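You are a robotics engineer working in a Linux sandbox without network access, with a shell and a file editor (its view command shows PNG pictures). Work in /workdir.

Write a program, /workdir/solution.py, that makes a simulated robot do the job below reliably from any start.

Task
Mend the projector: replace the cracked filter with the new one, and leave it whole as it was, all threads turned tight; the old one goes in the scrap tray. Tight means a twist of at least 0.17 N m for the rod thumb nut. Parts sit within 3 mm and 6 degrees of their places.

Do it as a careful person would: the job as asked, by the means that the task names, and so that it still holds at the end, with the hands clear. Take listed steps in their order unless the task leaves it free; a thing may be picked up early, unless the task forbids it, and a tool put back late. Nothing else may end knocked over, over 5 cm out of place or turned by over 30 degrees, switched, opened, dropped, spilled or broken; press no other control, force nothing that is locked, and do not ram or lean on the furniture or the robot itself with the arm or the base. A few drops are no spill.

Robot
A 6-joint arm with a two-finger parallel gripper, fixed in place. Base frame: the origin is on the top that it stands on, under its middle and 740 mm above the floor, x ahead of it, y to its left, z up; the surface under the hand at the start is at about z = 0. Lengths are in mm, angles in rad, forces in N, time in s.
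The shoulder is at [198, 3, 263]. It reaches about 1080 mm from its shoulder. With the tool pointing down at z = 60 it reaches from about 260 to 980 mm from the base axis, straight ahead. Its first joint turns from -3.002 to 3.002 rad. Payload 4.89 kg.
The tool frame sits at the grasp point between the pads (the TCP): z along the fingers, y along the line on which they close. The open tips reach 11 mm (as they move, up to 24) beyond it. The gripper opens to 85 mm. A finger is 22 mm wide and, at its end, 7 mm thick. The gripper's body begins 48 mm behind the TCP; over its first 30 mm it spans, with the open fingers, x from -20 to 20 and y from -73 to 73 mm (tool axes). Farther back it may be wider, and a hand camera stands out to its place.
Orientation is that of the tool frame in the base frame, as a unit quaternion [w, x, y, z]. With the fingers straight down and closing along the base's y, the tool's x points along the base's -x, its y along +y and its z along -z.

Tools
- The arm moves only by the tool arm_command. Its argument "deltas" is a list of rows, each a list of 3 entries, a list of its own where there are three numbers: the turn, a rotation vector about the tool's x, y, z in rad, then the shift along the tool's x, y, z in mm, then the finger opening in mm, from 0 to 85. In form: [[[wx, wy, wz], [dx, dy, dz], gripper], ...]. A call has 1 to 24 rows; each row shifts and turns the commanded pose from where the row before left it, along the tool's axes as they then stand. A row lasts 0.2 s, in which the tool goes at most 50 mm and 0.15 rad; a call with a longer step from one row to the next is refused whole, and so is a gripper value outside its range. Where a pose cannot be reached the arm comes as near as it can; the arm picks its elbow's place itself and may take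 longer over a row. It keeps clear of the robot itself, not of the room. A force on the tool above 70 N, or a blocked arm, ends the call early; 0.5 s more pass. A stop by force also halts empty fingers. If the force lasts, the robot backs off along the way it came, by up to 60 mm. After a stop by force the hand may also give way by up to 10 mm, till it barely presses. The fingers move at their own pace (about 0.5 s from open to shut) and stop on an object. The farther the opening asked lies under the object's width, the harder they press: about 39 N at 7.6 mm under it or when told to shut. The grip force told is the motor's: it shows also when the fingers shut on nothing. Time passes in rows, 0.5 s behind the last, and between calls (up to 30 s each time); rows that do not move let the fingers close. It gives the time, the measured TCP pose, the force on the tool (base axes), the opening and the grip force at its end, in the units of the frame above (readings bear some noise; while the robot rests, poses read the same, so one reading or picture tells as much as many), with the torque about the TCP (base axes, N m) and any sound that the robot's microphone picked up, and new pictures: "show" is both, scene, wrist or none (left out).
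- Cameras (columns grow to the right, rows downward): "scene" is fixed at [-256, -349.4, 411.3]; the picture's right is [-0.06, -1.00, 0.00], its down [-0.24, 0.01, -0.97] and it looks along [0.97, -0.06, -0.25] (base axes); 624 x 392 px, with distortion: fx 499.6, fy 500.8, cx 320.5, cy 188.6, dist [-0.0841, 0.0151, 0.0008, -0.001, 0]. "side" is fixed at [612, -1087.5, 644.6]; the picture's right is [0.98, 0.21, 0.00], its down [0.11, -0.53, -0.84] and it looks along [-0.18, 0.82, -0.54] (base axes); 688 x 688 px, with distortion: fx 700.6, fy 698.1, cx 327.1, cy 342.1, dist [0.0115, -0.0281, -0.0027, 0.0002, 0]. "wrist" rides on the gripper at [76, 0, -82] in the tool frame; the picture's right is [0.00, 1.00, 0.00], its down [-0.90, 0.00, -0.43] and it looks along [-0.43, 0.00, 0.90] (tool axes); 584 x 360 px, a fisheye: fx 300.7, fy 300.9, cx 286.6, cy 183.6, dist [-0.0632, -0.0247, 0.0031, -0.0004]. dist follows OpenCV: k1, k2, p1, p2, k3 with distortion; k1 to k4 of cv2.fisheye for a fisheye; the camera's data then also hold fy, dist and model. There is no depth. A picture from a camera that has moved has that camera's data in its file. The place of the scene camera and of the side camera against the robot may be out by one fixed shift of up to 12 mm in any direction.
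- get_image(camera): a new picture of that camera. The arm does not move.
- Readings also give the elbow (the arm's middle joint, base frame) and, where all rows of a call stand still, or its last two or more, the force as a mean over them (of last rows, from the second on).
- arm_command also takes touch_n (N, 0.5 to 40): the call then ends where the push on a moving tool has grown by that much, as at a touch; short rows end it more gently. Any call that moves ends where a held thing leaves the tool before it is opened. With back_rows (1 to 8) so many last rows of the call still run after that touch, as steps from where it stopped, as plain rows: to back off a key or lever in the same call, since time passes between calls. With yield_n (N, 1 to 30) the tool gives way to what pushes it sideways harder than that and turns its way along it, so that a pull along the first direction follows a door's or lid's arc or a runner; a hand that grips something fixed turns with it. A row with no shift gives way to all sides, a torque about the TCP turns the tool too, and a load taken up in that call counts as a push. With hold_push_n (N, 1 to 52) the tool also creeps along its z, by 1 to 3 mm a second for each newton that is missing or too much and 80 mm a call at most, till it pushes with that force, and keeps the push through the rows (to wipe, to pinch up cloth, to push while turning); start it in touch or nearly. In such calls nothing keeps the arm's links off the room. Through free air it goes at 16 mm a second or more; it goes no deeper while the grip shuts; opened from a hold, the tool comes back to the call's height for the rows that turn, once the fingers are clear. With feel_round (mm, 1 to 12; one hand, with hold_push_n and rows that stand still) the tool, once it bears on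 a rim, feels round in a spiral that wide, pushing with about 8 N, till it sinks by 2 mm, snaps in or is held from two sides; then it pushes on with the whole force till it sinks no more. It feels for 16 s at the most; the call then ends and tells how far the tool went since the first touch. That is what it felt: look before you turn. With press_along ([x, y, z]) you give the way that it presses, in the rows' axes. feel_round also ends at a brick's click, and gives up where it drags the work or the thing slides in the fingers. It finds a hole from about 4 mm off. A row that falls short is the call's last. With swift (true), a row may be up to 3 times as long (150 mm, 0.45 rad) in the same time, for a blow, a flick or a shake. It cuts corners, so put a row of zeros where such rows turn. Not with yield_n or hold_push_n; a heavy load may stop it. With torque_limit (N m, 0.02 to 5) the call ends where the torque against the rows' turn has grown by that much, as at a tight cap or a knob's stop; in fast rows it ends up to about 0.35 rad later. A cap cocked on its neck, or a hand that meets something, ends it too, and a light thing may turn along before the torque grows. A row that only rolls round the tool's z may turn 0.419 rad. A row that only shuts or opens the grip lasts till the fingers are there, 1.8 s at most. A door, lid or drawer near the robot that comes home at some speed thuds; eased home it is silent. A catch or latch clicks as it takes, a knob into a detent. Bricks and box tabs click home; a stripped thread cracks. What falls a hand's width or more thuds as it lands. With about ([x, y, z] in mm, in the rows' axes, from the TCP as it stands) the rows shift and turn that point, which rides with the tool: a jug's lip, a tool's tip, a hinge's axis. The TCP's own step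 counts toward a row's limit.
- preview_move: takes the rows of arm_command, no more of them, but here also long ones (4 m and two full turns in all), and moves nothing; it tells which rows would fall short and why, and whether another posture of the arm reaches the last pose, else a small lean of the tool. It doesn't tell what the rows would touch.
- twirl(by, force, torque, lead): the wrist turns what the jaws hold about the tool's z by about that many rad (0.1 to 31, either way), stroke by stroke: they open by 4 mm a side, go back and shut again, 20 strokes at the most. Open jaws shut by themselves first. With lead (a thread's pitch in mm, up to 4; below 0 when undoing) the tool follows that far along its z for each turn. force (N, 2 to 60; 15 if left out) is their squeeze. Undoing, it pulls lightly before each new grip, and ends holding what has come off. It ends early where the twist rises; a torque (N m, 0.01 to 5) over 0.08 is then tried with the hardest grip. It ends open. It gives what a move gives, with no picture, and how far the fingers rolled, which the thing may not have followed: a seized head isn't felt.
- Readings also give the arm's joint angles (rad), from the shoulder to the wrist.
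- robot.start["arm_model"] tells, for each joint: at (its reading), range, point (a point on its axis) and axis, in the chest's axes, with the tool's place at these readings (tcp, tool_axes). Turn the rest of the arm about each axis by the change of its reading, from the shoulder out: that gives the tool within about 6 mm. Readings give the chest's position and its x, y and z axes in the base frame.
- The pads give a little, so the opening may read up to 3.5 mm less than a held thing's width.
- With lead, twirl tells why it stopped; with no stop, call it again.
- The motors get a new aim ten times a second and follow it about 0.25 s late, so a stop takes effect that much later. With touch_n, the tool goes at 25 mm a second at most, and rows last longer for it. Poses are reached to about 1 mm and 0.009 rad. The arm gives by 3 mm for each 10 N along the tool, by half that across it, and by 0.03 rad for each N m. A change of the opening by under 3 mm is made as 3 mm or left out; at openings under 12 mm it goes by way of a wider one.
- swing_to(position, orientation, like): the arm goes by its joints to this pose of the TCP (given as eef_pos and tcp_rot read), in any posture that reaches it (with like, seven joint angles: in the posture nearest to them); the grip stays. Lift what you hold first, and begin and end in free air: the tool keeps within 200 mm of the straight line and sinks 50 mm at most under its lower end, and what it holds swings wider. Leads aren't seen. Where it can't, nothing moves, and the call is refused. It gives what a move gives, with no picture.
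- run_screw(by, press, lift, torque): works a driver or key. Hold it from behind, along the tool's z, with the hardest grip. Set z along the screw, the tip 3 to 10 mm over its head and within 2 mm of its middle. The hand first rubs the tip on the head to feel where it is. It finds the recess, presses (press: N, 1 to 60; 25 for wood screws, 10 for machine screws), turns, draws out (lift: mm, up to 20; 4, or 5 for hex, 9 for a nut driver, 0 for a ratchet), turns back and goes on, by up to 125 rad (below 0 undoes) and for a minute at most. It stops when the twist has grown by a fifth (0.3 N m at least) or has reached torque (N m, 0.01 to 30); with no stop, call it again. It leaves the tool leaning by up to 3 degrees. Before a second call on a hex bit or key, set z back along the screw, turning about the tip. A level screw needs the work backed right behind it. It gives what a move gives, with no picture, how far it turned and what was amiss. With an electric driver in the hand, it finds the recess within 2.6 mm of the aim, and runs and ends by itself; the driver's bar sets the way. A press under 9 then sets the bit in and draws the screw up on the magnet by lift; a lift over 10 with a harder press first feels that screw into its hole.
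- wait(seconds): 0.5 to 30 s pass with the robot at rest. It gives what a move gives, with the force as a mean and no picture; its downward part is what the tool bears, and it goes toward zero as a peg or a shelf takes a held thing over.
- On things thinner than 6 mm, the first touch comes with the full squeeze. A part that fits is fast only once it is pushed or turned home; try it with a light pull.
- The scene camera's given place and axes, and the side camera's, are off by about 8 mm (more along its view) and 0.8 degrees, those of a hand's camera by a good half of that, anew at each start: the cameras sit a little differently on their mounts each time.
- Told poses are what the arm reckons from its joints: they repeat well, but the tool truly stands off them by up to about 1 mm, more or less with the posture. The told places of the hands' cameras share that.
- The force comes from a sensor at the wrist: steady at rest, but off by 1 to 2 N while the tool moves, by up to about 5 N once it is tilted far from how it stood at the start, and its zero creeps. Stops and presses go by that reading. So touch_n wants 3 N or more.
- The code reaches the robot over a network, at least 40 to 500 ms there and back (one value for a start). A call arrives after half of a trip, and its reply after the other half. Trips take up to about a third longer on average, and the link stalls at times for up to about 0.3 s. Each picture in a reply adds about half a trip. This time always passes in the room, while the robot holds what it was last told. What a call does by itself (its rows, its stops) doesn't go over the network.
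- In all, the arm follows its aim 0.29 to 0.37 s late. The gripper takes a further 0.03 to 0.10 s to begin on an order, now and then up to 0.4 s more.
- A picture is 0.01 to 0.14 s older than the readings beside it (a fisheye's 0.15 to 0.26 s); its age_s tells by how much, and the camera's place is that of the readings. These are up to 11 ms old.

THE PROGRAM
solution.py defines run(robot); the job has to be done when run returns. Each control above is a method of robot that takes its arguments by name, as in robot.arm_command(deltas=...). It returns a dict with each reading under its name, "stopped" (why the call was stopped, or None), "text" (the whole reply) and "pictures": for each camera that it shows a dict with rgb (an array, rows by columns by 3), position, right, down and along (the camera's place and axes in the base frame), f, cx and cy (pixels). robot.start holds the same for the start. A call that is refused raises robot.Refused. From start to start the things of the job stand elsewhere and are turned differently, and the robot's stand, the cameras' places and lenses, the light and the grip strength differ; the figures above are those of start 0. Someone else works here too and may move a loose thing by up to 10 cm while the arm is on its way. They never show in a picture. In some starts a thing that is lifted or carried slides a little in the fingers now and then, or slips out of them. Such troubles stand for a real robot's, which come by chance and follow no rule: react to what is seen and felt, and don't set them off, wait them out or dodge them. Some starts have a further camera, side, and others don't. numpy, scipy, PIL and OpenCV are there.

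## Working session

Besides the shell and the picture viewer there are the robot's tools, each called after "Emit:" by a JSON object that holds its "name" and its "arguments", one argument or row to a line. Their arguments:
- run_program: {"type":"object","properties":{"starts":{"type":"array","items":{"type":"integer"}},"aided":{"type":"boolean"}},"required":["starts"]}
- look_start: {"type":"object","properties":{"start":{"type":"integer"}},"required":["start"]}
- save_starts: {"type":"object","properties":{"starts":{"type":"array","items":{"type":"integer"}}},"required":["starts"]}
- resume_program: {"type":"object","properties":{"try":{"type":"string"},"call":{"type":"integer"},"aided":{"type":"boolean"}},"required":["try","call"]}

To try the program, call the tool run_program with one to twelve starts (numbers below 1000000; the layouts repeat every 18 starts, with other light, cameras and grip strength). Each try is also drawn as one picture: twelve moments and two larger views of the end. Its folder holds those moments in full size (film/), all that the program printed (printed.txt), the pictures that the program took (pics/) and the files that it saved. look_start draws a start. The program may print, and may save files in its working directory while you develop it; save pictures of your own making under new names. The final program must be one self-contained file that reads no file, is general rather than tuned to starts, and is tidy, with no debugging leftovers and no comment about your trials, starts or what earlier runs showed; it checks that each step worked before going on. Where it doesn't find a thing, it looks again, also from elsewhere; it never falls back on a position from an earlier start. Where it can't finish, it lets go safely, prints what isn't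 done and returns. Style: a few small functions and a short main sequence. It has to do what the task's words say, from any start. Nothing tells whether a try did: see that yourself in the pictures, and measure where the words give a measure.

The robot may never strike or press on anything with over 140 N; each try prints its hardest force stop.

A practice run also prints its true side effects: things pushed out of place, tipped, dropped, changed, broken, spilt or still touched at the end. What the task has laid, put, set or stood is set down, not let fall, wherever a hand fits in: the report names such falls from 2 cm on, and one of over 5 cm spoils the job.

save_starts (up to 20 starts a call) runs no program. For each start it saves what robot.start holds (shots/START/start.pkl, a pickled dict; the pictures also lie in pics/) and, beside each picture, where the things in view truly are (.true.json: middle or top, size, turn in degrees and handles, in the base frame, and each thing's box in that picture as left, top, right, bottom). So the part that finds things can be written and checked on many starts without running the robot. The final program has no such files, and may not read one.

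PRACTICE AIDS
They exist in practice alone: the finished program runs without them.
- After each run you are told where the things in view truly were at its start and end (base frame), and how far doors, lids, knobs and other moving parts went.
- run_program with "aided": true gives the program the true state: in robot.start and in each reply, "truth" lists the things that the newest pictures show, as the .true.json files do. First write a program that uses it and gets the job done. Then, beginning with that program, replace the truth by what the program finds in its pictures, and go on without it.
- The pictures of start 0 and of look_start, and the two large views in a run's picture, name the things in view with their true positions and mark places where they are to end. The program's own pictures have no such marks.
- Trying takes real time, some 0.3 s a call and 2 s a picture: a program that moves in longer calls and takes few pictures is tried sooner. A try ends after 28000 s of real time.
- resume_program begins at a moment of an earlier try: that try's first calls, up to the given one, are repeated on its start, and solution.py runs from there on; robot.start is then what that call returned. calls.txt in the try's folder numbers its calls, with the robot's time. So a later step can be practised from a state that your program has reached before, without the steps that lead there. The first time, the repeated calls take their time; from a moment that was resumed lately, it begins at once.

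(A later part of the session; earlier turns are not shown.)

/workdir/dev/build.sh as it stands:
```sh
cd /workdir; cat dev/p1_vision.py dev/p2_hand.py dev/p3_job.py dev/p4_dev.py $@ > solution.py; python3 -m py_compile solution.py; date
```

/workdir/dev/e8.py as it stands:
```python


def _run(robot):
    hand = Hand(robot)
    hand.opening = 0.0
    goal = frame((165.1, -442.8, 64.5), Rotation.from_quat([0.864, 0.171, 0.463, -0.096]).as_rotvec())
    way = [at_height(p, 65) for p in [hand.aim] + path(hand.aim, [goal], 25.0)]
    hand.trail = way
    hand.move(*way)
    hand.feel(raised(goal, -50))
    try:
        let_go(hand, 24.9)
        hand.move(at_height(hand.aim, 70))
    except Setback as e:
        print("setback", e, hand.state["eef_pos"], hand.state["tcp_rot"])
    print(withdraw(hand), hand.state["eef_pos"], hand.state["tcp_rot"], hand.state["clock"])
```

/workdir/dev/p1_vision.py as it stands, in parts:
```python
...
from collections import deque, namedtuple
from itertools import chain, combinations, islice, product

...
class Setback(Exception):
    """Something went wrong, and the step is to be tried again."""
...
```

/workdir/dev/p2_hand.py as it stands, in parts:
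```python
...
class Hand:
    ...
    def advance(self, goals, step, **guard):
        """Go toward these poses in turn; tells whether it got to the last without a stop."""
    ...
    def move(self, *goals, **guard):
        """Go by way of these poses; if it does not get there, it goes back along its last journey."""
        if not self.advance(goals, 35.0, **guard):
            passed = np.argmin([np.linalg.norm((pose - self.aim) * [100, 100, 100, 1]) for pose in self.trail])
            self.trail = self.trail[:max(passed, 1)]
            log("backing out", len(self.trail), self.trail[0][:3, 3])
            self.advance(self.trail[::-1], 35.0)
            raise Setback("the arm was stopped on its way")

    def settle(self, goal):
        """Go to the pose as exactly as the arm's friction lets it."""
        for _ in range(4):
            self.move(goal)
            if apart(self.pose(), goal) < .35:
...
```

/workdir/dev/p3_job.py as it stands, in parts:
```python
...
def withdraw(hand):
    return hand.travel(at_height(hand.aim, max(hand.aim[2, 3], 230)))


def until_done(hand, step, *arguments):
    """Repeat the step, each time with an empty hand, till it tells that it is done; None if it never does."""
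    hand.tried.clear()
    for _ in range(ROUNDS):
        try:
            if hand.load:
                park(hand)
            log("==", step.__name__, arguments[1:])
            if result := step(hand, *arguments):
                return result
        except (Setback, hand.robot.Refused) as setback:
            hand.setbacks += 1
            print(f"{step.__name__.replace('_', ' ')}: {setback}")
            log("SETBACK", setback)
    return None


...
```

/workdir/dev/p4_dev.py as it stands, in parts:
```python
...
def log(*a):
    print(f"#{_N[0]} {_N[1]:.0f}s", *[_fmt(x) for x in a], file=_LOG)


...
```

Emit:
{"name": "resume_program", "arguments": {
  "try": "029_start207",
  "call": 466
}}

```text
start 207: the program ran to its end; ended at 1136 s after 13 calls; force stops 0; side effects: none; picture: runs/032_start207/film.png
truly, at the start (base frame, mm): grating plate middle [258.0, -285.0, 49.0], turned -90.0 degrees; lens plate middle [258.0, -285.0, 67.0], turned -90.0 degrees; new filter middle [122.0, -346.0, 9.0], turned -53.0 degrees; rod thumb nut middle [258.0, -251.0, 101.0], turned -90.0 degrees; rod thumb nut middle [258.0, -319.0, 101.0], turned -90.0 degrees; cracked filter middle [258.0, -285.0, 85.0], turned -90.0 degrees; scrap tray top [313.0, -445.0, 4.0], turned -90.0 degrees
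truly, at the end (base frame, mm): grating plate middle [258.0, -285.0, 49.0], turned -90.0 degrees; lens plate middle [258.0, -285.0, 67.0], turned -90.0 degrees; new filter middle [258.0, -285.0, 85.0], turned -90.0 degrees; rod thumb nut middle [416.0, -245.0, 8.0], turned -36.0 degrees; rod thumb nut middle [184.0, -435.0, 13.0], turned -67.0 degrees; cracked filter middle [317.0, -446.0, 13.0], turned 88.0 degrees; scrap tray top [317.0, -446.0, 4.0], turned -92.0 degrees; scrap tray middle [317.0, -446.0, 11.0], turned -92.0 degrees; projector leaflet middle [557.0, -391.0, 133.0], turned -97.0 degrees
False [164.6, -442.7, 66.9] [-0.096, 0.865, 0.171, 0.463] 1134.8
```

```bash
cd /workdir; cut -c1-330 runs/032_start207/trace.txt | sed "s/'wrist_force.*finger_force/.../"; cat runs/032_start207/log.txt | cut -c1-250
```

```text
1 arm_command {'deltas': (24, 0.0)} {'stopped': None, 'clock': 1123.9, 'eef_pos': [189.4, -432.8, 64.8], 'tcp_rot': [-0.153, 0.744, 0.626, 0.178], ...': 33.6}
2 arm_command {'deltas': (11, 0.0)} {'stopped': None, 'clock': 1127.0, 'eef_pos': [165.3, -442.9, 65.2], 'tcp_rot': [-0.097, 0.864, 0.171, 0.463], ...': 34.1}
3 arm_command {'deltas': (13, 0.0), 'touch_n': 6.0} {'stopped': "stopped in row 13: the force on the tool changed by as much as was asked; the commanded pose now lies on the row's line, as far along as the tool got", 'clock': 1130.3, 'eef_pos': [164.4, -442.5, 23.0], 'tcp_rot': [-0.095, 0.864, 0.171, 0.463], 'wrist_force': [-3.9
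4 arm_command {'deltas': (3, 0.0), 'touch_n': 6.0} {'stopped': "stopped in row 3: the force on the tool changed by as much as was asked; the commanded pose now lies on the row's line, as far along as the tool got", 'clock': 1131.4, 'eef_pos': [164.5, -442.6, 23.0], 'tcp_rot': [-0.096, 0.864, 0.171, 0.464], 'wrist_force': [-3.1, 
5 arm_command {'deltas': (1, 38.9)} {'stopped': None, 'clock': 1132.6, 'eef_pos': [164.5, -442.6, 22.9], 'tcp_rot': [-0.096, 0.865, 0.171, 0.463], ...': 0.1}
6 arm_command {'deltas': (2, 38.9)} {'stopped': None, 'clock': 1133.8, 'eef_pos': [164.5, -442.8, 65.3], 'tcp_rot': [-0.095, 0.865, 0.171, 0.462], ...': 0.0}
7 arm_command {'deltas': (1, 38.9)} {'stopped': None, 'clock': 1134.8, 'eef_pos': [164.6, -442.7, 66.9], 'tcp_rot': [-0.096, 0.865, 0.171, 0.463], ...': 0.1, 'out of reach, approached as far as the arm can': "row 1 (row 1: the arm wo
8 preview_move would fall short: row 3, 4, 5, 6, 7 (row 3: the arm would meet the robot's body; short by 32.0 mm and 0.0 rad; another posture of the arm reaches the last pose)
9 preview_move would fall short: row 3, 4, 5, 6, 7 (row 3: the arm would meet the robot's body; short by 32.0 mm and 0.0 rad; another posture of the arm reaches the last pose)
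10 preview_move would fall short: row 3, 4, 5, 6, 7 (row 3: the arm would meet the robot's body; short by 32.0 mm and 0.0 rad; another posture of the arm reaches the last pose)
11 preview_move would fall short: row 3, 4, 5, 6, 7 (row 3: the arm would meet the robot's body; short by 32.0 mm and 0.0 rad; another posture of the arm reaches the last pose)
12 preview_move would fall short: row 1, 2, 3, 5, 6, 7 (row 1: the arm would meet the robot's body; short by 27.0 mm and 0.0 rad; another posture of the arm reaches the last pose)
13 preview_move would fall short: row 1, 2, 3, 4, 5 (row 1: the arm would meet the robot's body; short by 32.0 mm and 0.0 rad; another posture of the arm reaches the last pose)
#8 1135s PREVIEW would fall short: row 3, 4, 5, 6, 7 (row 3: the arm would meet the robot's body; short by 32.0 mm and 0.0 rad;
#9 1135s PREVIEW would fall short: row 3, 4, 5, 6, 7 (row 3: the arm would meet the robot's body; short by 32.0 mm and 0.0 rad;
#10 1135s PREVIEW would fall short: row 3, 4, 5, 6, 7 (row 3: the arm would meet the robot's body; short by 32.0 mm and 0.0 rad;
#11 1135s PREVIEW would fall short: row 3, 4, 5, 6, 7 (row 3: the arm would meet the robot's body; short by 32.0 mm and 0.0 rad;
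#12 1135s PREVIEW would fall short: row 1, 2, 3, 5, 6, 7 (row 1: the arm would meet the robot's body; short by 27.0 mm and 0.0 r
#13 1135s PREVIEW would fall short: row 1, 2, 3, 4, 5 (row 1: the arm would meet the robot's body; short by 32.0 mm and 0.0 rad;
```

```bash
cd /workdir; export OMP_NUM_THREADS=1; python3 - <<'P'
def sub(f,a,b):
    s=open(f).read(); assert s.count(a)==1,(f,a,s.count(a)); open(f,'w').write(s.replace(a,b))
V,H,J='dev/p1_vision.py','dev/p2_hand.py','dev/p3_job.py'
sub(V,'''from itertools import''','''from contextlib import suppress
from itertools import''')
sub(H,'''        """Go by way of these poses; if it does not get there, it goes back along its last journey."""
        if not self.advance(goals, 35.0, **guard):
            passed = np.argmin([np.linalg.norm((pose - self.aim) * [100, 100, 100, 1]) for pose in self.trail])
            self.trail = self.trail[:max(passed, 1)]
            log("backing out", len(self.trail), self.trail[0][:3, 3])
            self.advance(self.trail[::-1], 35.0)
            raise Setback("the arm was stopped on its way")
''','''        if not self.advance(goals, 35.0, **guard):
            raise Setback("the arm was stopped on its way")

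    def back_out(self):
        """Go back along the last journey, away from whatever has hemmed the hand in."""
        passed = np.argmin([np.linalg.norm((pose - self.aim) * [100, 100, 100, 1]) for pose in self.trail])
        self.trail = self.trail[:max(passed, 1)]
        log("backing out", len(self.trail), self.trail[0][:3, 3])
        with suppress(Setback, self.robot.Refused):
            self.move(*self.trail[::-1])
''')
sub(J,'''            log("SETBACK", setback)
''','''            log("SETBACK", setback)
            hand.back_out()
''')
s=open('dev/e8.py').read()
s=s.replace('''    print(withdraw''','''    print(withdraw(hand))
    hand.back_out()
    print(hand.state["eef_pos"], hand.state["tcp_rot"])
    print(withdraw''')
open('dev/e8.py','w').write(s)
P
sh dev/build.sh dev/e8.py
```

```text
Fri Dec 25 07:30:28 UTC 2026
```

Emit:
{"name": "resume_program", "arguments": {
  "try": "029_start207",
  "call": 466
}}

```text
start 207: the program ran to its end; ended at 1152 s after 17 calls; force stops 0; side effects: none; picture: runs/033_start207/film.png
truly, at the start (base frame, mm): grating plate middle [258.0, -285.0, 49.0], turned -90.0 degrees; lens plate middle [258.0, -285.0, 67.0], turned -90.0 degrees; new filter middle [122.0, -346.0, 9.0], turned -53.0 degrees; rod thumb nut middle [258.0, -251.0, 101.0], turned -90.0 degrees; rod thumb nut middle [258.0, -319.0, 101.0], turned -90.0 degrees; cracked filter middle [258.0, -285.0, 85.0], turned -90.0 degrees; scrap tray top [313.0, -445.0, 4.0], turned -90.0 degrees
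truly, at the end (base frame, mm): grating plate middle [258.0, -285.0, 49.0], turned -90.0 degrees; lens plate middle [258.0, -285.0, 67.0], turned -90.0 degrees; new filter middle [258.0, -285.0, 85.0], turned -90.0 degrees; rod thumb nut middle [416.0, -245.0, 8.0], turned -36.0 degrees; rod thumb nut middle [184.0, -435.0, 13.0], turned -67.0 degrees; cracked filter middle [317.0, -446.0, 13.0], turned 88.0 degrees; scrap tray top [317.0, -446.0, 4.0], turned -92.0 degrees; scrap tray middle [317.0, -446.0, 11.0], turned -92.0 degrees; projector leaflet middle [557.0, -391.0, 133.0], turned -97.0 degrees
False
[237.8, -408.1, 63.1] [0.29, -0.172, 0.94, 0.054]
True [237.3, -407.0, 228.9] [0.29, -0.172, 0.94, 0.055] 1152.0
```

```bash
cd /workdir; sh dev/build.sh dev/e4.py
```

```text
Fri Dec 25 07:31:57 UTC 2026
```

Emit:
{"name": "run_program", "arguments": {
  "starts": [218,220,221,222,223,225,226,227,228,230,231,233],
  "aided": true
}}

```text
start 218: the program ran to its end; ended at 2209 s after 557 calls; force stops 0; side effects: none; picture: runs/034_start218/film.png
truly, at the start (base frame, mm): grating plate middle [635.0, 8.0, 49.0], turned 0.0 degrees; lens plate middle [635.0, 8.0, 67.0], turned 0.0 degrees; new filter middle [792.0, -79.0, 9.0], turned 128.0 degrees; rod thumb nut middle [601.0, 8.0, 102.0], turned 0.0 degrees; rod thumb nut middle [669.0, 8.0, 102.0], turned 0.0 degrees; cracked filter middle [635.0, 8.0, 85.0], turned 0.0 degrees; scrap tray top [787.0, 54.0, 4.0], turned 10.0 degrees
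truly, at the end (base frame, mm): grating plate middle [635.0, 8.0, 49.0], turned 0.0 degrees; lens plate middle [635.0, 8.0, 67.0], turned 0.0 degrees; new filter middle [635.0, 8.0, 85.0], turned 179.0 degrees; rod thumb nut middle [669.0, 8.0, 101.0], turned -82.0 degrees; rod thumb nut middle [601.0, 8.0, 101.0], turned 110.0 degrees; cracked filter middle [785.0, 57.0, 13.0], turned 9.0 degrees; scrap tray top [785.0, 57.0, 4.0], turned 9.0 degrees; scrap tray middle [785.0, 57.0, 11.0], turned 9.0 degrees; projector leaflet middle [654.0, 268.0, 133.0], turned -7.0 degrees; red plug middle [350.0, 128.0, 8.0], turned 0.0 degrees; green plug middle [303.0, 130.0, 8.0], turned 0.0 degrees; yellow plug middle [256.0, 130.0, 8.0], turned 0.0 degrees
take off nut: the part slipped out of the fingers
scrap filter: the part slipped out of the fingers
scrap filter: the part slipped out of the fingers
scrap filter: the part slipped out of the fingers
The projector is mended.

start 220: the program ran to its end; ended at 2576 s after 701 calls; force stops 1, the hardest at 70 N; side effects: none; picture: runs/034_start220/film.png
truly, at the start (base frame, mm): grating plate middle [455.0, -161.0, 49.0], turned -45.0 degrees; lens plate middle [455.0, -161.0, 67.0], turned -45.0 degrees; new filter middle [490.0, -319.0, 9.0], turned -81.0 degrees; rod thumb nut middle [431.0, -136.0, 101.0], turned -45.0 degrees; rod thumb nut middle [479.0, -185.0, 101.0], turned -45.0 degrees; cracked filter middle [455.0, -161.0, 85.0], turned -45.0 degrees; scrap tray top [607.0, -235.0, 4.0], turned -45.0 degrees
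truly, at the end (base frame, mm): grating plate middle [455.0, -161.0, 49.0], turned -45.0 degrees; lens plate middle [454.0, -161.0, 67.0], turned -45.0 degrees; new filter middle [455.0, -160.0, 85.0], turned -44.0 degrees; rod thumb nut middle [431.0, -136.0, 101.0], turned 84.0 degrees; rod thumb nut middle [479.0, -185.0, 101.0], turned 86.0 degrees; cracked filter middle [606.0, -235.0, 13.0], turned -45.0 degrees; scrap tray top [607.0, -235.0, 4.0], turned -45.0 degrees; scrap tray middle [607.0, -235.0, 11.0], turned -45.0 degrees; projector leaflet middle [722.0, -18.0, 133.0], turned -41.0 degrees; red plug middle [338.0, 126.0, 8.0], turned -45.0 degrees; green plug middle [306.0, 160.0, 8.0], turned -45.0 degrees; yellow plug middle [273.0, 193.0, 8.0], turned -45.0 degrees
scrap filter: the part slipped out of the fingers
scrap filter: the thing is not where it was seen
scrap filter: the part could not be lifted
scrap filter: the part slipped out of the fingers
scrap filter: the part slipped out of the fingers
scrap filter: the part slipped out of the fingers
The projector is mended.

start 221: the program ran to its end; ended at 2014 s after 624 calls; force stops 0; side effects: none; picture: runs/034_start221/film.png
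truly, at the start (base frame, mm): grating plate middle [258.0, -285.0, 49.0], turned -90.0 degrees; lens plate middle [258.0, -285.0, 67.0], turned -90.0 degrees; new filter middle [80.0, -404.0, 9.0], turned -179.0 degrees; rod thumb nut middle [258.0, -251.0, 101.0], turned -90.0 degrees; rod thumb nut middle [258.0, -319.0, 101.0], turned -90.0 degrees; cracked filter middle [258.0, -285.0, 85.0], turned -90.0 degrees; scrap tray top [209.0, -445.0, 4.0], turned -8.0 degrees; projector leaflet middle [467.0, -266.0, 133.0], turned -81.0 degrees; scrap tray middle [209.0, -445.0, 11.0], turned -8.0 degrees
truly, at the end (base frame, mm): grating plate middle [258.0, -285.0, 49.0], turned -90.0 degrees; lens plate middle [258.0, -285.0, 67.0], turned -90.0 degrees; new filter middle [258.0, -285.0, 85.0], turned 90.0 degrees; rod thumb nut middle [258.0, -319.0, 101.0], turned 45.0 degrees; rod thumb nut middle [258.0, -251.0, 101.0], turned -96.0 degrees; cracked filter middle [209.0, -444.0, 13.0], turned 172.0 degrees; scrap tray top [209.0, -445.0, 4.0], turned -8.0 degrees; projector leaflet middle [467.0, -266.0, 133.0], turned -81.0 degrees; scrap tray middle [209.0, -445.0, 11.0], turned -8.0 degrees; red plug middle [378.0, 0.0, 8.0], turned -90.0 degrees; green plug middle [379.0, 47.0, 8.0], turned -90.0 degrees; yellow plug middle [379.0, 94.0, 8.0], turned -90.0 degrees
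scrap filter: the part slipped out of the fingers
fit filter: the part slipped out of the fingers
fit filter: the part slipped out of the fingers
fit filter: the part slipped out of the fingers
The projector is mended.

start 222: the program ran to its end; ended at 7216 s after 2217 calls; force stops 0; side effects: none; picture: runs/034_start222/film.png
truly, at the start (base frame, mm): grating plate middle [524.0, -300.0, 49.0], turned -45.0 degrees; lens plate middle [524.0, -300.0, 67.0], turned -45.0 degrees; new filter middle [592.0, -248.0, 9.0], turned 146.0 degrees; rod thumb nut middle [500.0, -276.0, 102.0], turned -45.0 degrees; rod thumb nut middle [548.0, -324.0, 102.0], turned -45.0 degrees; cracked filter middle [524.0, -300.0, 85.0], turned -45.0 degrees; scrap tray top [676.0, -375.0, 4.0], turned -45.0 degrees; projector leaflet middle [728.0, -150.0, 133.0], turned -43.0 degrees; red plug middle [407.0, -14.0, 8.0], turned -45.0 degrees; scrap tray middle [676.0, -375.0, 11.0], turned -45.0 degrees; green plug middle [375.0, 20.0, 8.0], turned -45.0 degrees
truly, at the end (base frame, mm): grating plate middle [524.0, -300.0, 49.0], turned -45.0 degrees; lens plate middle [524.0, -300.0, 67.0], turned -45.0 degrees; new filter middle [592.0, -248.0, 9.0], turned 146.0 degrees; rod thumb nut middle [414.0, -188.0, 8.0], turned -68.0 degrees; rod thumb nut middle [483.0, -393.0, 8.0], turned -141.0 degrees; cracked filter middle [566.0, -541.0, 42.0], turned 169.0 degrees; scrap tray top [674.0, -377.0, 4.0], turned -46.0 degrees; projector leaflet middle [740.0, -27.0, 133.0], turned -45.0 degrees; scrap tray middle [674.0, -377.0, 11.0], turned -46.0 degrees
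take off nut: the part slipped out of the fingers
scrap filter: the part slipped out of the fingers
scrap filter: the arm was stopped on its way
scrap filter: the arm was stopped on its way
scrap filter: the arm was stopped on its way
scrap filter: the arm was stopped on its way
scrap filter: the arm was stopped on its way
scrap filter: the arm was stopped on its way
scrap filter: the arm was stopped on its way
scrap filter: the arm was stopped on its way
scrap filter: the arm was stopped on its way
scrap filter: the arm was stopped on its way
scrap filter: the arm was stopped on its way
scrap filter: the arm was stopped on its way
scrap filter: the arm was stopped on its way
scrap filter: the arm was stopped on its way
scrap filter: the arm was stopped on its way
scrap filter: the arm was stopped on its way
scrap filter: the arm was stopped on its way
scrap filter: the arm was stopped on its way
scrap filter: the arm was stopped on its way
scrap filter: the arm was stopped on its way
scrap filter: the arm was stopped on its way
scrap filter: the arm was stopped on its way
Not done: putting the cracked filter in the tray; fitting the new filter; screwing on the first nut; screwing on the second nut

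start 223: the program ran to its end; ended at 1576 s after 442 calls; force stops 0; side effects: none; picture: runs/034_start223/film.png
truly, at the start (base frame, mm): grating plate middle [635.0, 208.0, 49.0], turned 0.0 degrees; lens plate middle [635.0, 208.0, 67.0], turned 0.0 degrees; new filter middle [692.0, 85.0, 9.0], turned 54.0 degrees; rod thumb nut middle [601.0, 208.0, 102.0], turned 0.0 degrees; rod thumb nut middle [669.0, 208.0, 102.0], turned 0.0 degrees; cracked filter middle [635.0, 208.0, 85.0], turned 0.0 degrees; scrap tray top [873.0, 147.0, 4.0], turned 124.0 degrees; red plug middle [350.0, 328.0, 8.0], turned 0.0 degrees; green plug middle [303.0, 329.0, 8.0], turned 0.0 degrees; yellow plug middle [256.0, 329.0, 8.0], turned 0.0 degrees; projector leaflet middle [681.0, 492.0, 133.0], turned 10.0 degrees
truly, at the end (base frame, mm): grating plate middle [635.0, 208.0, 49.0], turned 0.0 degrees; lens plate middle [635.0, 208.0, 67.0], turned 0.0 degrees; new filter middle [635.0, 208.0, 85.0], turned 0.0 degrees; rod thumb nut middle [669.0, 208.0, 101.0], turned 2.0 degrees; rod thumb nut middle [601.0, 208.0, 101.0], turned -78.0 degrees; cracked filter middle [874.0, 147.0, 13.0], turned -56.0 degrees; scrap tray top [874.0, 147.0, 4.0], turned 124.0 degrees; projector leaflet middle [681.0, 492.0, 133.0], turned 10.0 degrees; red plug middle [350.0, 328.0, 8.0], turned 0.0 degrees; scrap tray middle [874.0, 147.0, 11.0], turned 124.0 degrees; green plug middle [303.0, 329.0, 8.0], turned 0.0 degrees; yellow plug middle [256.0, 329.0, 8.0], turned 0.0 degrees
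take off nut: the part slipped out of the fingers
scrap filter: the part slipped out of the fingers
fit nut: the part slipped out of the fingers
The projector is mended.

start 225: the program ran to its end; ended at 2305 s after 733 calls; force stops 0; side effects: none; picture: runs/034_start225/film.png
truly, at the start (base frame, mm): grating plate middle [258.0, -285.0, 49.0], turned -90.0 degrees; lens plate middle [258.0, -285.0, 67.0], turned -90.0 degrees; new filter middle [122.0, -346.0, 9.0], turned -53.0 degrees; rod thumb nut middle [258.0, -251.0, 101.0], turned -90.0 degrees; rod thumb nut middle [258.0, -319.0, 101.0], turned -90.0 degrees; cracked filter middle [258.0, -285.0, 85.0], turned -90.0 degrees; scrap tray top [313.0, -445.0, 4.0], turned -90.0 degrees; projector leaflet middle [557.0, -392.0, 133.0], turned -97.0 degrees; scrap tray middle [313.0, -445.0, 11.0], turned -90.0 degrees
truly, at the end (base frame, mm): grating plate middle [258.0, -285.0, 49.0], turned -90.0 degrees; lens plate middle [258.0, -285.0, 67.0], turned -90.0 degrees; new filter middle [258.0, -285.0, 85.0], turned -90.0 degrees; rod thumb nut middle [258.0, -319.0, 101.0], turned -135.0 degrees; rod thumb nut middle [258.0, -251.0, 101.0], turned 54.0 degrees; cracked filter middle [311.0, -445.0, 13.0], turned 90.0 degrees; scrap tray top [313.0, -445.0, 4.0], turned -90.0 degrees; scrap tray middle [313.0, -445.0, 11.0], turned -90.0 degrees; projector leaflet middle [557.0, -392.0, 133.0], turned -97.0 degrees; red plug middle [378.0, 0.0, 8.0], turned -90.0 degrees; green plug middle [380.0, 47.0, 8.0], turned -90.0 degrees; yellow plug middle [380.0, 94.0, 8.0], turned -90.0 degrees
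scrap filter: the part slipped out of the fingers
scrap filter: the fingers met something
scrap filter: the fingers met something
scrap filter: the part slipped out of the fingers
fit filter: the part slipped out of the fingers
fit filter: the fingers met something
fit filter: the part slipped out of the fingers
The projector is mended.

start 226: the program ran to its end; ended at 1795 s after 471 calls; force stops 0; side effects: none; picture: runs/034_start226/film.png
truly, at the start (base frame, mm): grating plate middle [158.0, -385.0, 49.0], turned -90.0 degrees; lens plate middle [158.0, -385.0, 67.0], turned -90.0 degrees; new filter middle [189.0, -658.0, 9.0], turned 12.0 degrees; rod thumb nut middle [158.0, -351.0, 101.0], turned -90.0 degrees; rod thumb nut middle [158.0, -419.0, 101.0], turned -90.0 degrees; cracked filter middle [158.0, -385.0, 85.0], turned -90.0 degrees; scrap tray top [57.0, -490.0, 4.0], turned 42.0 degrees; scrap tray middle [57.0, -490.0, 11.0], turned 42.0 degrees; projector leaflet middle [339.0, -382.0, 133.0], turned -95.0 degrees
truly, at the end (base frame, mm): grating plate middle [158.0, -385.0, 49.0], turned -90.0 degrees; lens plate middle [158.0, -385.0, 67.0], turned -90.0 degrees; new filter middle [158.0, -385.0, 85.0], turned 90.0 degrees; rod thumb nut middle [158.0, -419.0, 101.0], turned -109.0 degrees; rod thumb nut middle [158.0, -351.0, 101.0], turned -100.0 degrees; cracked filter middle [57.0, -489.0, 13.0], turned 42.0 degrees; scrap tray top [57.0, -490.0, 4.0], turned 42.0 degrees; projector leaflet middle [339.0, -382.0, 133.0], turned -95.0 degrees; scrap tray middle [57.0, -490.0, 11.0], turned 42.0 degrees; red plug middle [278.0, -100.0, 8.0], turned -90.0 degrees; green plug middle [280.0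, -53.0, 8.0], turned -90.0 degrees; yellow plug middle [280.0, -6.0, 8.0], turned -90.0 degrees
fit filter: the part slipped out of the fingers
fit filter: the part slipped out of the fingers
fit nut: the part could not be lifted
The projector is mended.

start 227: the program ran to its end; ended at 2904 s after 872 calls; force stops 4, the hardest at 70 N; side effects: none; picture: runs/034_start227/film.png
truly, at the start (base frame, mm): grating plate middle [208.0, -285.0, 49.0], turned -90.0 degrees; lens plate middle [208.0, -285.0, 67.0], turned -90.0 degrees; new filter middle [337.0, -300.0, 9.0], turned -89.0 degrees; rod thumb nut middle [208.0, -251.0, 101.0], turned -90.0 degrees; rod thumb nut middle [208.0, -319.0, 101.0], turned -90.0 degrees; cracked filter middle [208.0, -285.0, 85.0], turned -90.0 degrees; scrap tray top [263.0, -445.0, 4.0], turned -90.0 degrees; projector leaflet middle [498.0, -389.0, 133.0], turned -97.0 degrees; scrap tray middle [263.0, -445.0, 11.0], turned -90.0 degrees
truly, at the end (base frame, mm): grating plate middle [208.0, -285.0, 49.0], turned -90.0 degrees; lens plate middle [208.0, -285.0, 67.0], turned -90.0 degrees; new filter middle [338.0, -300.0, 9.0], turned -89.0 degrees; rod thumb nut middle [341.0, -176.0, 8.0], turned -36.0 degrees; rod thumb nut middle [125.0, -431.0, 8.0], turned -109.0 degrees; cracked filter middle [362.0, -188.0, 22.0], turned 39.0 degrees; scrap tray top [263.0, -445.0, 4.0], turned -90.0 degrees
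scrap filter: the part slipped out of the fingers
scrap filter: the part slipped out of the fingers
scrap filter: the part could not be lifted
scrap filter: the part could not be lifted
scrap filter: the part does not stand where it should
scrap filter: the part does not stand where it should
scrap filter: the part does not stand where it should
scrap filter: the part does not stand where it should
scrap filter: the part could not be lifted
scrap filter: the cracked filter is not to be seen
scrap filter: the arm was stopped on its way
scrap filter: the arm was stopped on its way
scrap filter: the arm was stopped on its way
scrap filter: the arm was stopped on its way
scrap filter: the arm was stopped on its way
scrap filter: the arm was stopped on its way
scrap filter: the arm was stopped on its way
scrap filter: the arm was stopped on its way
scrap filter: the arm was stopped on its way
scrap filter: the arm was stopped on its way
scrap filter: the arm was stopped on its way
scrap filter: the arm was stopped on its way
Not done: putting the cracked filter in the tray; fitting the new filter; screwing on the first nut; screwing on the second nut

start 228: the program ran to its end; ended at 2689 s after 883 calls; force stops 0; side effects: none; picture: runs/034_start228/film.png
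truly, at the start (base frame, mm): grating plate middle [258.0, -585.0, 49.0], turned -90.0 degrees; lens plate middle [258.0, -585.0, 67.0], turned -90.0 degrees; new filter middle [335.0, -517.0, 9.0], turned 146.0 degrees; rod thumb nut middle [258.0, -551.0, 101.0], turned -90.0 degrees; rod thumb nut middle [258.0, -619.0, 101.0], turned -90.0 degrees; cracked filter middle [258.0, -585.0, 85.0], turned -90.0 degrees; scrap tray top [228.0, -802.0, 4.0], turned -105.0 degrees; scrap tray middle [228.0, -802.0, 11.0], turned -105.0 degrees
truly, at the end (base frame, mm): grating plate middle [258.0, -585.0, 49.0], turned -90.0 degrees; lens plate middle [258.0, -585.0, 67.0], turned -90.0 degrees; new filter middle [258.0, -585.0, 85.0], turned 90.0 degrees; rod thumb nut middle [258.0, -619.0, 101.0], turned -102.0 degrees; rod thumb nut middle [258.0, -551.0, 101.0], turned -139.0 degrees; cracked filter middle [220.0, -786.0, 13.0], turned -116.0 degrees; scrap tray top [229.0, -803.0, 4.0], turned -107.0 degrees; projector leaflet middle [544.0, -616.0, 133.0], turned -101.0 degrees; scrap tray middle [229.0, -803.0, 11.0], turned -107.0 degrees; red plug middle [378.0, -300.0, 8.0], turned -90.0 degrees; green plug middle [380.0, -253.0, 8.0], turned -90.0 degrees; yellow plug middle [380.0, -206.0, 8.0], turned -90.0 degrees
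scrap filter: the part slipped out of the fingers
scrap filter: the part slipped out of the fingers
scrap filter: the part slipped out of the fingers
scrap filter: the fingers met something
scrap filter: the fingers met something
scrap filter: the fingers met something
scrap filter: the fingers met something
scrap filter: the fingers met something
scrap filter: the fingers met something
scrap filter: the fingers met something
scrap filter: the fingers met something
scrap filter: the fingers met something
fit filter: the part slipped out of the fingers
The projector is mended.

start 230: the program ran to its end; ended at 2662 s after 705 calls; force stops 0; side effects: none; picture: runs/034_start230/film.png
truly, at the start (base frame, mm): grating plate middle [384.0, -90.0, 49.0], turned -45.0 degrees; lens plate middle [384.0, -90.0, 67.0], turned -45.0 degrees; new filter middle [345.0, -270.0, 9.0], turned 7.0 degrees; rod thumb nut middle [360.0, -66.0, 101.0], turned -45.0 degrees; rod thumb nut middle [408.0, -114.0, 101.0], turned -45.0 degrees; cracked filter middle [384.0, -90.0, 85.0], turned -45.0 degrees; scrap tray top [536.0, -164.0, 4.0], turned -45.0 degrees; scrap tray middle [536.0, -164.0, 11.0], turned -45.0 degrees
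truly, at the end (base frame, mm): grating plate middle [384.0, -90.0, 49.0], turned -45.0 degrees; lens plate middle [384.0, -90.0, 67.0], turned -45.0 degrees; new filter middle [384.0, -90.0, 85.0], turned -45.0 degrees; rod thumb nut middle [360.0, -66.0, 101.0], turned 82.0 degrees; rod thumb nut middle [408.0, -114.0, 101.0], turned 13.0 degrees; cracked filter middle [538.0, -164.0, 13.0], turned 135.0 degrees; scrap tray top [538.0, -163.0, 4.0], turned -45.0 degrees; projector leaflet middle [601.0, 50.0, 133.0], turned -46.0 degrees; scrap tray middle [538.0, -163.0, 11.0], turned -45.0 degrees; red plug middle [267.0, 196.0, 8.0], turned -45.0 degrees; green plug middle [235.0, 231.0, 8.0], turned -45.0 degrees; yellow plug middle [202.0, 264.0, 8.0], turned -45.0 degrees
take off nut: the part slipped out of the fingers
take off nut: the part could not be lifted
take off nut: the part could not be lifted
scrap filter: the part slipped out of the fingers
scrap filter: the part slipped out of the fingers
scrap filter: the part slipped out of the fingers
fit nut: the part slipped out of the fingers
The projector is mended.

start 231: the program ran to its end; ended at 3184 s after 1006 calls; force stops 0; side effects: filter worn was dropped, not set down; picture: runs/034_start231/film.png
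truly, at the start (base frame, mm): grating plate middle [349.0, -125.0, 49.0], turned -45.0 degrees; lens plate middle [349.0, -125.0, 67.0], turned -45.0 degrees; new filter middle [333.0, -331.0, 9.0], turned -140.0 degrees; rod thumb nut middle [325.0, -101.0, 101.0], turned -45.0 degrees; rod thumb nut middle [373.0, -149.0, 101.0], turned -45.0 degrees; cracked filter middle [349.0, -125.0, 85.0], turned -45.0 degrees; scrap tray top [501.0, -199.0, 4.0], turned -45.0 degrees; scrap tray middle [501.0, -199.0, 11.0], turned -45.0 degrees
truly, at the end (base frame, mm): grating plate middle [349.0, -125.0, 49.0], turned -45.0 degrees; lens plate middle [348.0, -125.0, 67.0], turned -45.0 degrees; new filter middle [348.0, -125.0, 85.0], turned -45.0 degrees; rod thumb nut middle [325.0, -101.0, 101.0], turned 51.0 degrees; rod thumb nut middle [373.0, -149.0, 101.0], turned -75.0 degrees; cracked filter middle [518.0, -212.0, 13.0], turned 138.0 degrees; scrap tray top [528.0, -203.0, 4.0], turned -54.0 degrees; projector leaflet middle [525.0, 64.0, 133.0], turned -55.0 degrees; scrap tray middle [528.0, -203.0, 11.0], turned -54.0 degrees; red plug middle [232.0, 161.0, 8.0], turned -45.0 degrees; green plug middle [200.0, 196.0, 8.0], turned -45.0 degrees; yellow plug middle [167.0, 229.0, 8.0], turned -45.0 degrees
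scrap filter: the part slipped out of the fingers
scrap filter: the fingers met something
scrap filter: the fingers met something
scrap filter: the part could not be lifted
scrap filter: the fingers met something
scrap filter: the fingers met something
scrap filter: the fingers met something
scrap filter: the fingers met something
scrap filter: the fingers met something
scrap filter: the fingers met something
fit filter: the part slipped out of the fingers
fit filter: the part slipped out of the fingers
fit filter: the fingers met something
fit filter: the part slipped out of the fingers
The projector is mended.

start 233: the program ran to its end; ended at 2596 s after 809 calls; force stops 0; side effects: filter worn was dropped, not set down; picture: runs/034_start233/film.png
truly, at the start (base frame, mm): grating plate middle [633.0, 109.0, 49.0], turned 0.0 degrees; lens plate middle [633.0, 109.0, 67.0], turned 0.0 degrees; new filter middle [931.0, 162.0, 9.0], turned -151.0 degrees; rod thumb nut middle [599.0, 109.0, 102.0], turned 0.0 degrees; rod thumb nut middle [667.0, 109.0, 102.0], turned 0.0 degrees; cracked filter middle [633.0, 109.0, 85.0], turned 0.0 degrees; scrap tray top [656.0, 209.0, 4.0], turned 179.0 degrees; red plug middle [348.0, 228.0, 8.0], turned 0.0 degrees; scrap tray middle [656.0, 209.0, 11.0], turned 179.0 degrees; projector leaflet middle [648.0, 405.0, 133.0], turned 2.0 degrees; green plug middle [301.0, 230.0, 8.0], turned 0.0 degrees; yellow plug middle [254.0, 230.0, 8.0], turned 0.0 degrees
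truly, at the end (base frame, mm): grating plate middle [633.0, 109.0, 49.0], turned 0.0 degrees; lens plate middle [634.0, 108.0, 67.0], turned 0.0 degrees; new filter middle [634.0, 109.0, 85.0], turned -180.0 degrees; rod thumb nut middle [599.0, 109.0, 101.0], turned 0.0 degrees; rod thumb nut middle [667.0, 109.0, 101.0], turned 3.0 degrees; cracked filter middle [648.0, 198.0, 13.0], turned -3.0 degrees; scrap tray top [657.0, 215.0, 4.0], turned 179.0 degrees; scrap tray middle [657.0, 215.0, 11.0], turned 179.0 degrees; projector leaflet middle [648.0, 405.0, 133.0], turned 2.0 degrees; red plug middle [348.0, 228.0, 8.0], turned 0.0 degrees; green plug middle [301.0, 230.0, 8.0], turned 0.0 degrees; yellow plug middle [254.0, 230.0, 8.0], turned 0.0 degrees
scrap filter: the part slipped out of the fingers
scrap filter: the part could not be lifted
scrap filter: the fingers met something
scrap filter: the fingers met something
scrap filter: the fingers met something
scrap filter: the fingers met something
scrap filter: the fingers met something
scrap filter: the fingers met something
scrap filter: the fingers met something
scrap filter: the fingers met something
The projector is mended.
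```

```bash
cd /workdir; grep -v "costs\|PREVIEW" runs/034_start222/log.txt | sed 's/array//g' | cut -c1-250 | awk '/scrap_filter/{f=1} f' | head -100
```

```text
#101 595s == scrap_filter []
#102 595s travel [136, 136, 136, 136, 136, 136, 136, 127, 127, 127, 127, 127, 127, 127, 127, 127, 127, 127, 127, 127] [ 682.   -373.68  126.7 ]
#105 607s travel [126, 126, 100, 100, 100, 260, 260, 260, 100, 100, 100] [ 682.   -373.68  100.  ]
#108 625s travel [100, 100, 100, 100, 100, 100, 100, 100, 100, 100, 100] [ 682.   -373.68  100.  ]
#110 629s seen scrap tray TRAY [ 676.26 -374.59    0.  ] [  0.   134.92] 0.99 lead [ 682.   -373.68]
#110 629s TRUTH [['new filte', [592.0, -248.0, 9.0], 146.0, 0], ['rod thumb', [414.0, -188.0, 8.0], -68.0, 0], ['rod thumb', [483.0, -393.0, 8.0], -141.0, 180], ['cracked f', [524.0, -300.0, 85.0], -45.0, 0]]
#111 629s travel [100, 100, 100, 100, 100, 100, 100, 100, 100, 100, 100, 109, 136, 136, 136, 109, 109, 136, 136, 175] [ 524.33 -300.39  175.  ]
#114 643s travel [175, 175, 175, 175, 175, 175, 175, 175, 175, 175, 175] [ 524.33 -300.39  175.  ]
#117 647s travel [175, 175, 175, 175, 175, 175, 175, 175, 175, 175, 175] [ 524.33 -300.39  175.  ]
#119 651s on rods FITTED_FILTER 3 [[1.0, ([-0.09,  0.1 ,  0.19])]]
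#121 653s travel [145, 145, 145, 145, 145, 145, 145, 145, 145, 145, 145, 145, 142, 142, 142] [ 524.23 -300.29  142.49]
#123 659s hover 1.0 [0.05 0.15 0.29] [ 524.23 -300.29  100.49] [134.94   0.  ]
#125 663s straddle 0.31 [ 0.37 -0.21  0.31]
#126 664s grip 44.0 28.1 [-0.5, 0.4, 0.9]
#128 667s travel [150, 150, 150, 150, 150, 150, 71, 71, 71] [ 676.44 -374.7    70.51]
#129 670s SOUND {'heard': 'thud'}
#129 670s INDUCED DROP [647.6, -361.4, 97.2]
#129 670s SETBACK the part slipped out of the fingers
#129 670s backing out 6 [ 524.31 -300.4   149.55]
#130 672s == scrap_filter []
#131 672s travel [110, 110, 110, 109, 136, 136, 136, 136, 136, 136, 136, 136] [ 620.66 -389.97  100.4 ]
#135 684s travel [100, 100, 100, 100, 100, 100, 100, 100, 100, 100, 100] [ 680.66 -389.97  100.  ]
#138 689s travel [100, 100, 100, 100, 100, 100, 100, 100, 100, 100, 100] [ 680.66 -389.97  100.  ]
#140 694s seen scrap tray TRAY [ 674.6 -377.1    0. ] [  0.   134.21] 1.0 lead [ 680.66 -389.97]
#140 694s TRUTH [['new filte', [592.0, -248.0, 9.0], 146.0, 0], ['rod thumb', [414.0, -188.0, 8.0], -68.0, 0], ['rod thumb', [483.0, -393.0, 8.0], -141.0, 180], ['cracked f', [672.0, -380.0, 13.0], 118.0, 180]]
#141 694s travel [100, 100, 100, 100, 100, 100, 100, 100, 100, 109, 136, 136, 136, 136, 136, 136, 136, 136, 136, 175] [ 524.33 -300.39  175.  ]
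#144 706s travel [175, 175, 175, 175, 175, 175, 175, 175, 175, 175, 175] [ 524.33 -300.39  175.  ]
#147 710s travel [175, 175, 175, 175, 175, 175, 175, 175, 175, 175, 175] [ 524.33 -300.39  175.  ]
#149 714s on rods FITTED_FILTER 3 [[0.99, ([ -0.07,  -0.01, -19.08])]]
#150 714s travel [136, 136, 136, 136, 136, 136, 136, 136, 136, 136, 136, 136, 136, 136, 136, 136, 136, 136, 136] [ 533.84 -248.21  119.92]
#154 724s travel [120, 136, 136, 136, 136, 136, 136, 136, 136, 136, 136] [ 533.84 -248.21  136.4 ]
#157 728s travel [136, 136, 136, 136, 147, 147, 147, 144, 109, 100, 100] [ 593.84 -248.21  100.  ]
#159 735s seen cracked filter FILTER [ 592.64 -247.82    0.16] [  0.34 145.91] 0.98 lead [ 593.84 -248.21]
#160 735s travel [100, 100, 109, 142, 142, 142, 136, 136, 136, 136, 136, 136, 136, 136, 136, 136, 136, 136, 136, 136, 136] [ 538.82 -319.65  136.4 ]
#163 756s travel [137, 137, 137, 136, 136, 109, 109, 109, 109, 109, 109] [ 538.82 -319.65  109.4 ]
#166 761s travel [109, 109, 109, 109, 109, 109, 136, 136, 136, 136, 136] [ 538.82 -319.65  136.4 ]
#168 766s seen cracked filter FILTER [ 592.76 -248.08    0.11] [  0.39 145.84] 0.99 lead [ 538.82 -319.65]
#169 766s travel [136, 136, 136, 109, 109, 109, 109, 100, 100, 100, 100, 100, 100, 109, 109, 109, 100, 100, 100, 100] [ 626.13 -388.37  100.  ]
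#172 784s travel [100, 100, 100, 100, 100, 100, 100, 100, 100, 100, 100] [ 686.13 -388.37  100.  ]
#175 789s travel [100, 100, 100, 100, 100, 100, 100, 100, 100, 100, 100] [ 686.13 -388.37  100.  ]
#177 793s seen cracked filter FILTER_FACE_DOWN [ 672.44 -380.31   21.63] [178.81 117.96] 0.87 lead [ 686.13 -388.37]
#177 793s TRUTH [['new filte', [592.0, -248.0, 9.0], 146.0, 0], ['rod thumb', [414.0, -188.0, 8.0], -68.0, 0], ['rod thumb', [483.0, -393.0, 8.0], -141.0, 180], ['cracked f', [672.0, -380.0, 13.0], 118.0, 180]]
#179 796s travel [72, 72, 72, 72, 72, 72, 72, 72, 72, 72, 72, 72, 72, 72, 72] [ 680.67 -395.47   72.01]
#181 802s hover 0.84 [ 0.23  0.37 -0.23] [ 680.67 -395.47   30.01] [117.96  17.19]
#184 807s straddle 6.49 [ 0.33 -0.43  6.49]
#185 809s grip 44.5 34.0 [-0.5, 1.9, 3.4]
#193 812s travel [69, 71, 72, 72, 73, 73, 74, 74, 74, 74, 73, 71, 67, 66, 66, 66, 66, 66, 66, 66, 66, 66, 82, 82, 82, 66, 66] [ 581.13 -523.81   66.31]
#197 825s set down 15.69 [582.4, -523.3, 40.0] 74.49
#199 827s == scrap_filter []
#203 827s travel [81, 81, 81, 81, 81, 81, 81, 81, 150, 150, 150, 150, 150, 150, 81, 81, 81, 81, 81, 81, 81, 81, 81, 81, 81, 81, 81, 81, 100, 100, 100, 100] [ 619.33 -385.27  100.4 ]
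#207 843s travel [100, 100, 100, 100, 100, 100, 100, 100, 100, 100, 100] [ 679.33 -385.27  100.  ]
#210 848s travel [99, 99, 99, 99, 99, 99, 99, 99, 99, 99, 100] [ 679.33 -385.27  100.  ]
#212 852s seen scrap tray TRAY [ 674.74 -377.42    0.  ] [  0.   133.98] 1.0 lead [ 679.33 -385.27]
#212 852s TRUTH [['new filte', [592.0, -248.0, 9.0], 146.0, 0], ['rod thumb', [414.0, -188.0, 8.0], -68.0, 0], ['rod thumb', [483.0, -393.0, 8.0], -141.0, 180], ['cracked f', [566.0, -541.0, 42.0], 169.0, 90]]
#213 852s travel [100, 100, 100, 100, 100, 100, 100, 100, 100, 109, 136, 136, 136, 136, 136, 136, 136, 136, 136, 175] [ 524.33 -300.39  175.  ]
#216 865s travel [175, 175, 175, 175, 175, 175, 175, 175, 175, 175, 175] [ 524.33 -300.39  175.  ]
#219 869s travel [175, 175, 175, 175, 175, 175, 175, 175, 175, 175, 175] [ 524.33 -300.39  175.  ]
#221 873s on rods FITTED_FILTER 3 [[1.0, ([ -0.05,   0.13, -19.14])]]
#222 873s travel [137, 137, 137, 137, 136, 136, 136, 136, 136, 136, 136, 136, 136, 136, 136, 136, 136, 120, 120] [ 533.28 -248.11  119.92]
#225 881s travel [120, 120, 136, 136, 136, 136, 136, 136, 136, 136, 136] [ 533.28 -248.11  136.4 ]
#228 886s travel [136, 136, 136, 136, 144, 144, 144, 144, 109, 100, 100] [ 593.28 -248.11  100.  ]
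#230 892s seen cracked filter FILTER [ 592.88 -247.88   -0.19] [  0.46 145.93] 0.98 lead [ 593.28 -248.11]
#231 892s travel [100, 109, 136, 136, 136, 136, 136, 136, 136, 136, 136, 136, 136, 136, 136, 136, 136, 136, 136, 136, 136] [ 538.63 -319.64  136.4 ]
#234 910s travel [136, 136, 136, 136, 136, 109, 109, 109, 109, 109, 109] [ 538.63 -319.64  100.  ]
#238 917s travel [110, 110, 110, 110, 110, 109, 136, 136, 136, 136, 136] [ 538.63 -319.64  136.4 ]
#240 922s seen cracked filter FILTER [ 592.74 -247.9     0.22] [  0.33 145.88] 0.99 lead [ 538.63 -319.64]
#241 922s travel [136, 136, 136, 136, 136, 136, 136, 136, 136, 136, 136, 136, 136, 136, 136, 136, 136, 136, 136] [ 561.41 -303.65  136.4 ]
#244 940s travel [136, 136, 136, 136, 136, 136, 136, 136, 136, 136, 136] [ 561.41 -303.65  136.4 ]
#247 944s travel [136, 136, 136, 136, 136, 136, 100, 100, 100, 100, 100] [ 621.41 -303.65  100.  ]
#249 950s seen cracked filter FILTER [ 592.62 -248.03    0.25] [  0.39 146.06] 0.99 lead [ 621.41 -303.65]
#250 950s travel [100, 100, 100, 100, 136, 136, 136, 136, 136, 136, 136, 136, 136, 136, 136, 136, 136, 136, 136, 136] [ 482.63 -284.97  136.4 ]
#253 970s travel [136, 136, 136, 136, 136, 136, 136, 136, 136, 136, 136] [ 482.63 -284.97  136.4 ]
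#256 974s travel [136, 136, 136, 136, 109, 109, 109, 109, 109, 109, 109] [ 482.63 -284.97  109.4 ]
#258 980s seen cracked filter FILTER [ 592.56 -247.95    0.36] [  0.18 145.89] 0.97 lead [ 482.63 -284.97]
#259 980s travel [109, 136, 136, 136, 136, 136, 136, 136, 136, 100, 100, 100, 100, 100, 100, 100, 100, 100, 100, 100, 100] [ 576.   -585.28  100.  ]
#262 1011s travel [100, 100, 100, 100, 100, 100, 100, 100, 100, 100, 100] [ 576.   -585.28  100.  ]
#265 1015s travel [100, 100, 100, 100, 100, 100, 100, 100, 100, 100, 100] [ 576.   -585.28  100.  ]
#268 1019s travel [100, 100, 100, 100, 100, 100, 100, 100, 100, 100, 100, 145, 145, 145] [ 682.27 -330.18  145.  ]
#271 1034s travel [145, 145, 145, 145, 145, 145, 145] [ 682.27 -330.18  145.  ]
#274 1038s travel [145, 145, 145, 145, 145, 186, 260, 286, 306, 306, 306, 306, 306, 306, 306, 306, 306, 306, 306, 286, 270, 260, 220, 220] [ 682.27 -330.18  220.  ]
#278 1054s travel [220, 220, 220, 220, 205, 205, 205, 126, 126] [ 534.45 -243.14  126.44]
#281 1069s travel [127, 127, 136, 136, 136, 136, 136, 136, 136, 136, 136] [ 534.45 -243.14  136.4 ]
#284 1073s travel [136, 136, 136, 136, 136, 136, 136, 136, 116, 116, 116] [ 534.45 -243.14  116.4 ]
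#286 1078s seen cracked filter FILTER [ 592.87 -247.94   -0.02] [  0.16 145.83] 0.99 lead [ 534.45 -243.14]
#287 1078s travel [136, 136, 136, 117, 117, 117, 138, 233, 233, 233, 233, 168, 150] [ 768.83 -360.76  138.  ]
#291 1105s travel [175, 260, 270, 270, 270, 270, 306, 306, 306, 306, 306, 306, 306, 286, 286, 270, 270, 220, 220, 220, 220, 220, 220, 220] [ 768.83 -360.76  220.  ]
#295 1122s travel [220, 220, 220, 220, 220, 220, 220] [ 768.83 -360.76  220.  ]
#298 1125s travel [220, 220, 220, 205, 140, 136, 136, 136, 136, 136, 136, 136, 136, 136, 109, 100, 100] [ 423.1  -313.03  100.  ]
#301 1147s travel [100, 100, 109, 109, 136, 136, 136, 136, 136, 136, 136] [ 423.1  -313.03  116.4 ]
#305 1154s travel [116, 116, 116, 109, 100, 100, 100, 100, 100, 100, 100] [ 423.1  -313.03  100.  ]
#308 1158s travel [100, 109, 136, 136, 136, 136, 136, 136, 136, 136, 100, 100, 100, 100, 100, 100, 100, 100, 100] [ 680.45 -394.82  100.  ]
#311 1175s travel [100, 100, 100, 100, 100, 100, 100, 100, 100, 100, 100] [ 680.45 -394.82  100.  ]
#314 1179s travel [100, 100, 100, 100, 100, 100, 100, 100, 100, 100, 100] [ 680.45 -394.82  100.  ]
#317 1184s travel [100, 100, 100, 100, 100, 100, 100, 100, 100, 100, 100, 100, 100, 100, 100, 140, 140, 140, 140] [ 643.75 -341.56  140.  ]
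#320 1192s travel [205, 205, 205, 110, 100, 100, 100, 100, 100, 100, 100] [ 643.75 -341.56  100.  ]
#323 1203s travel [100, 100, 100, 100, 100, 100, 100, 100, 100, 100, 100] [ 703.75 -341.56  100.  ]
#325 1208s seen cracked filter FILTER [ 592.82 -247.95    0.15] [  0.17 146.  ] 0.98 lead [ 703.75 -341.56]
#325 1208s seen cracked filter FILTER [ 592.82 -247.95    0.15] [  0.16 146.  ] 0.98 lead [ 703.75 -341.56]
#326 1208s travel [100, 100, 100, 100, 100, 100, 100, 100, 100, 100, 100, 100, 100, 100, 100, 100, 100, 100, 100, 100, 100] [ 464.44 -362.84  100.  ]
#329 1225s travel [100, 100, 100, 100, 109, 109, 109, 109, 109, 109, 109] [ 464.44 -362.84  109.4 ]
```

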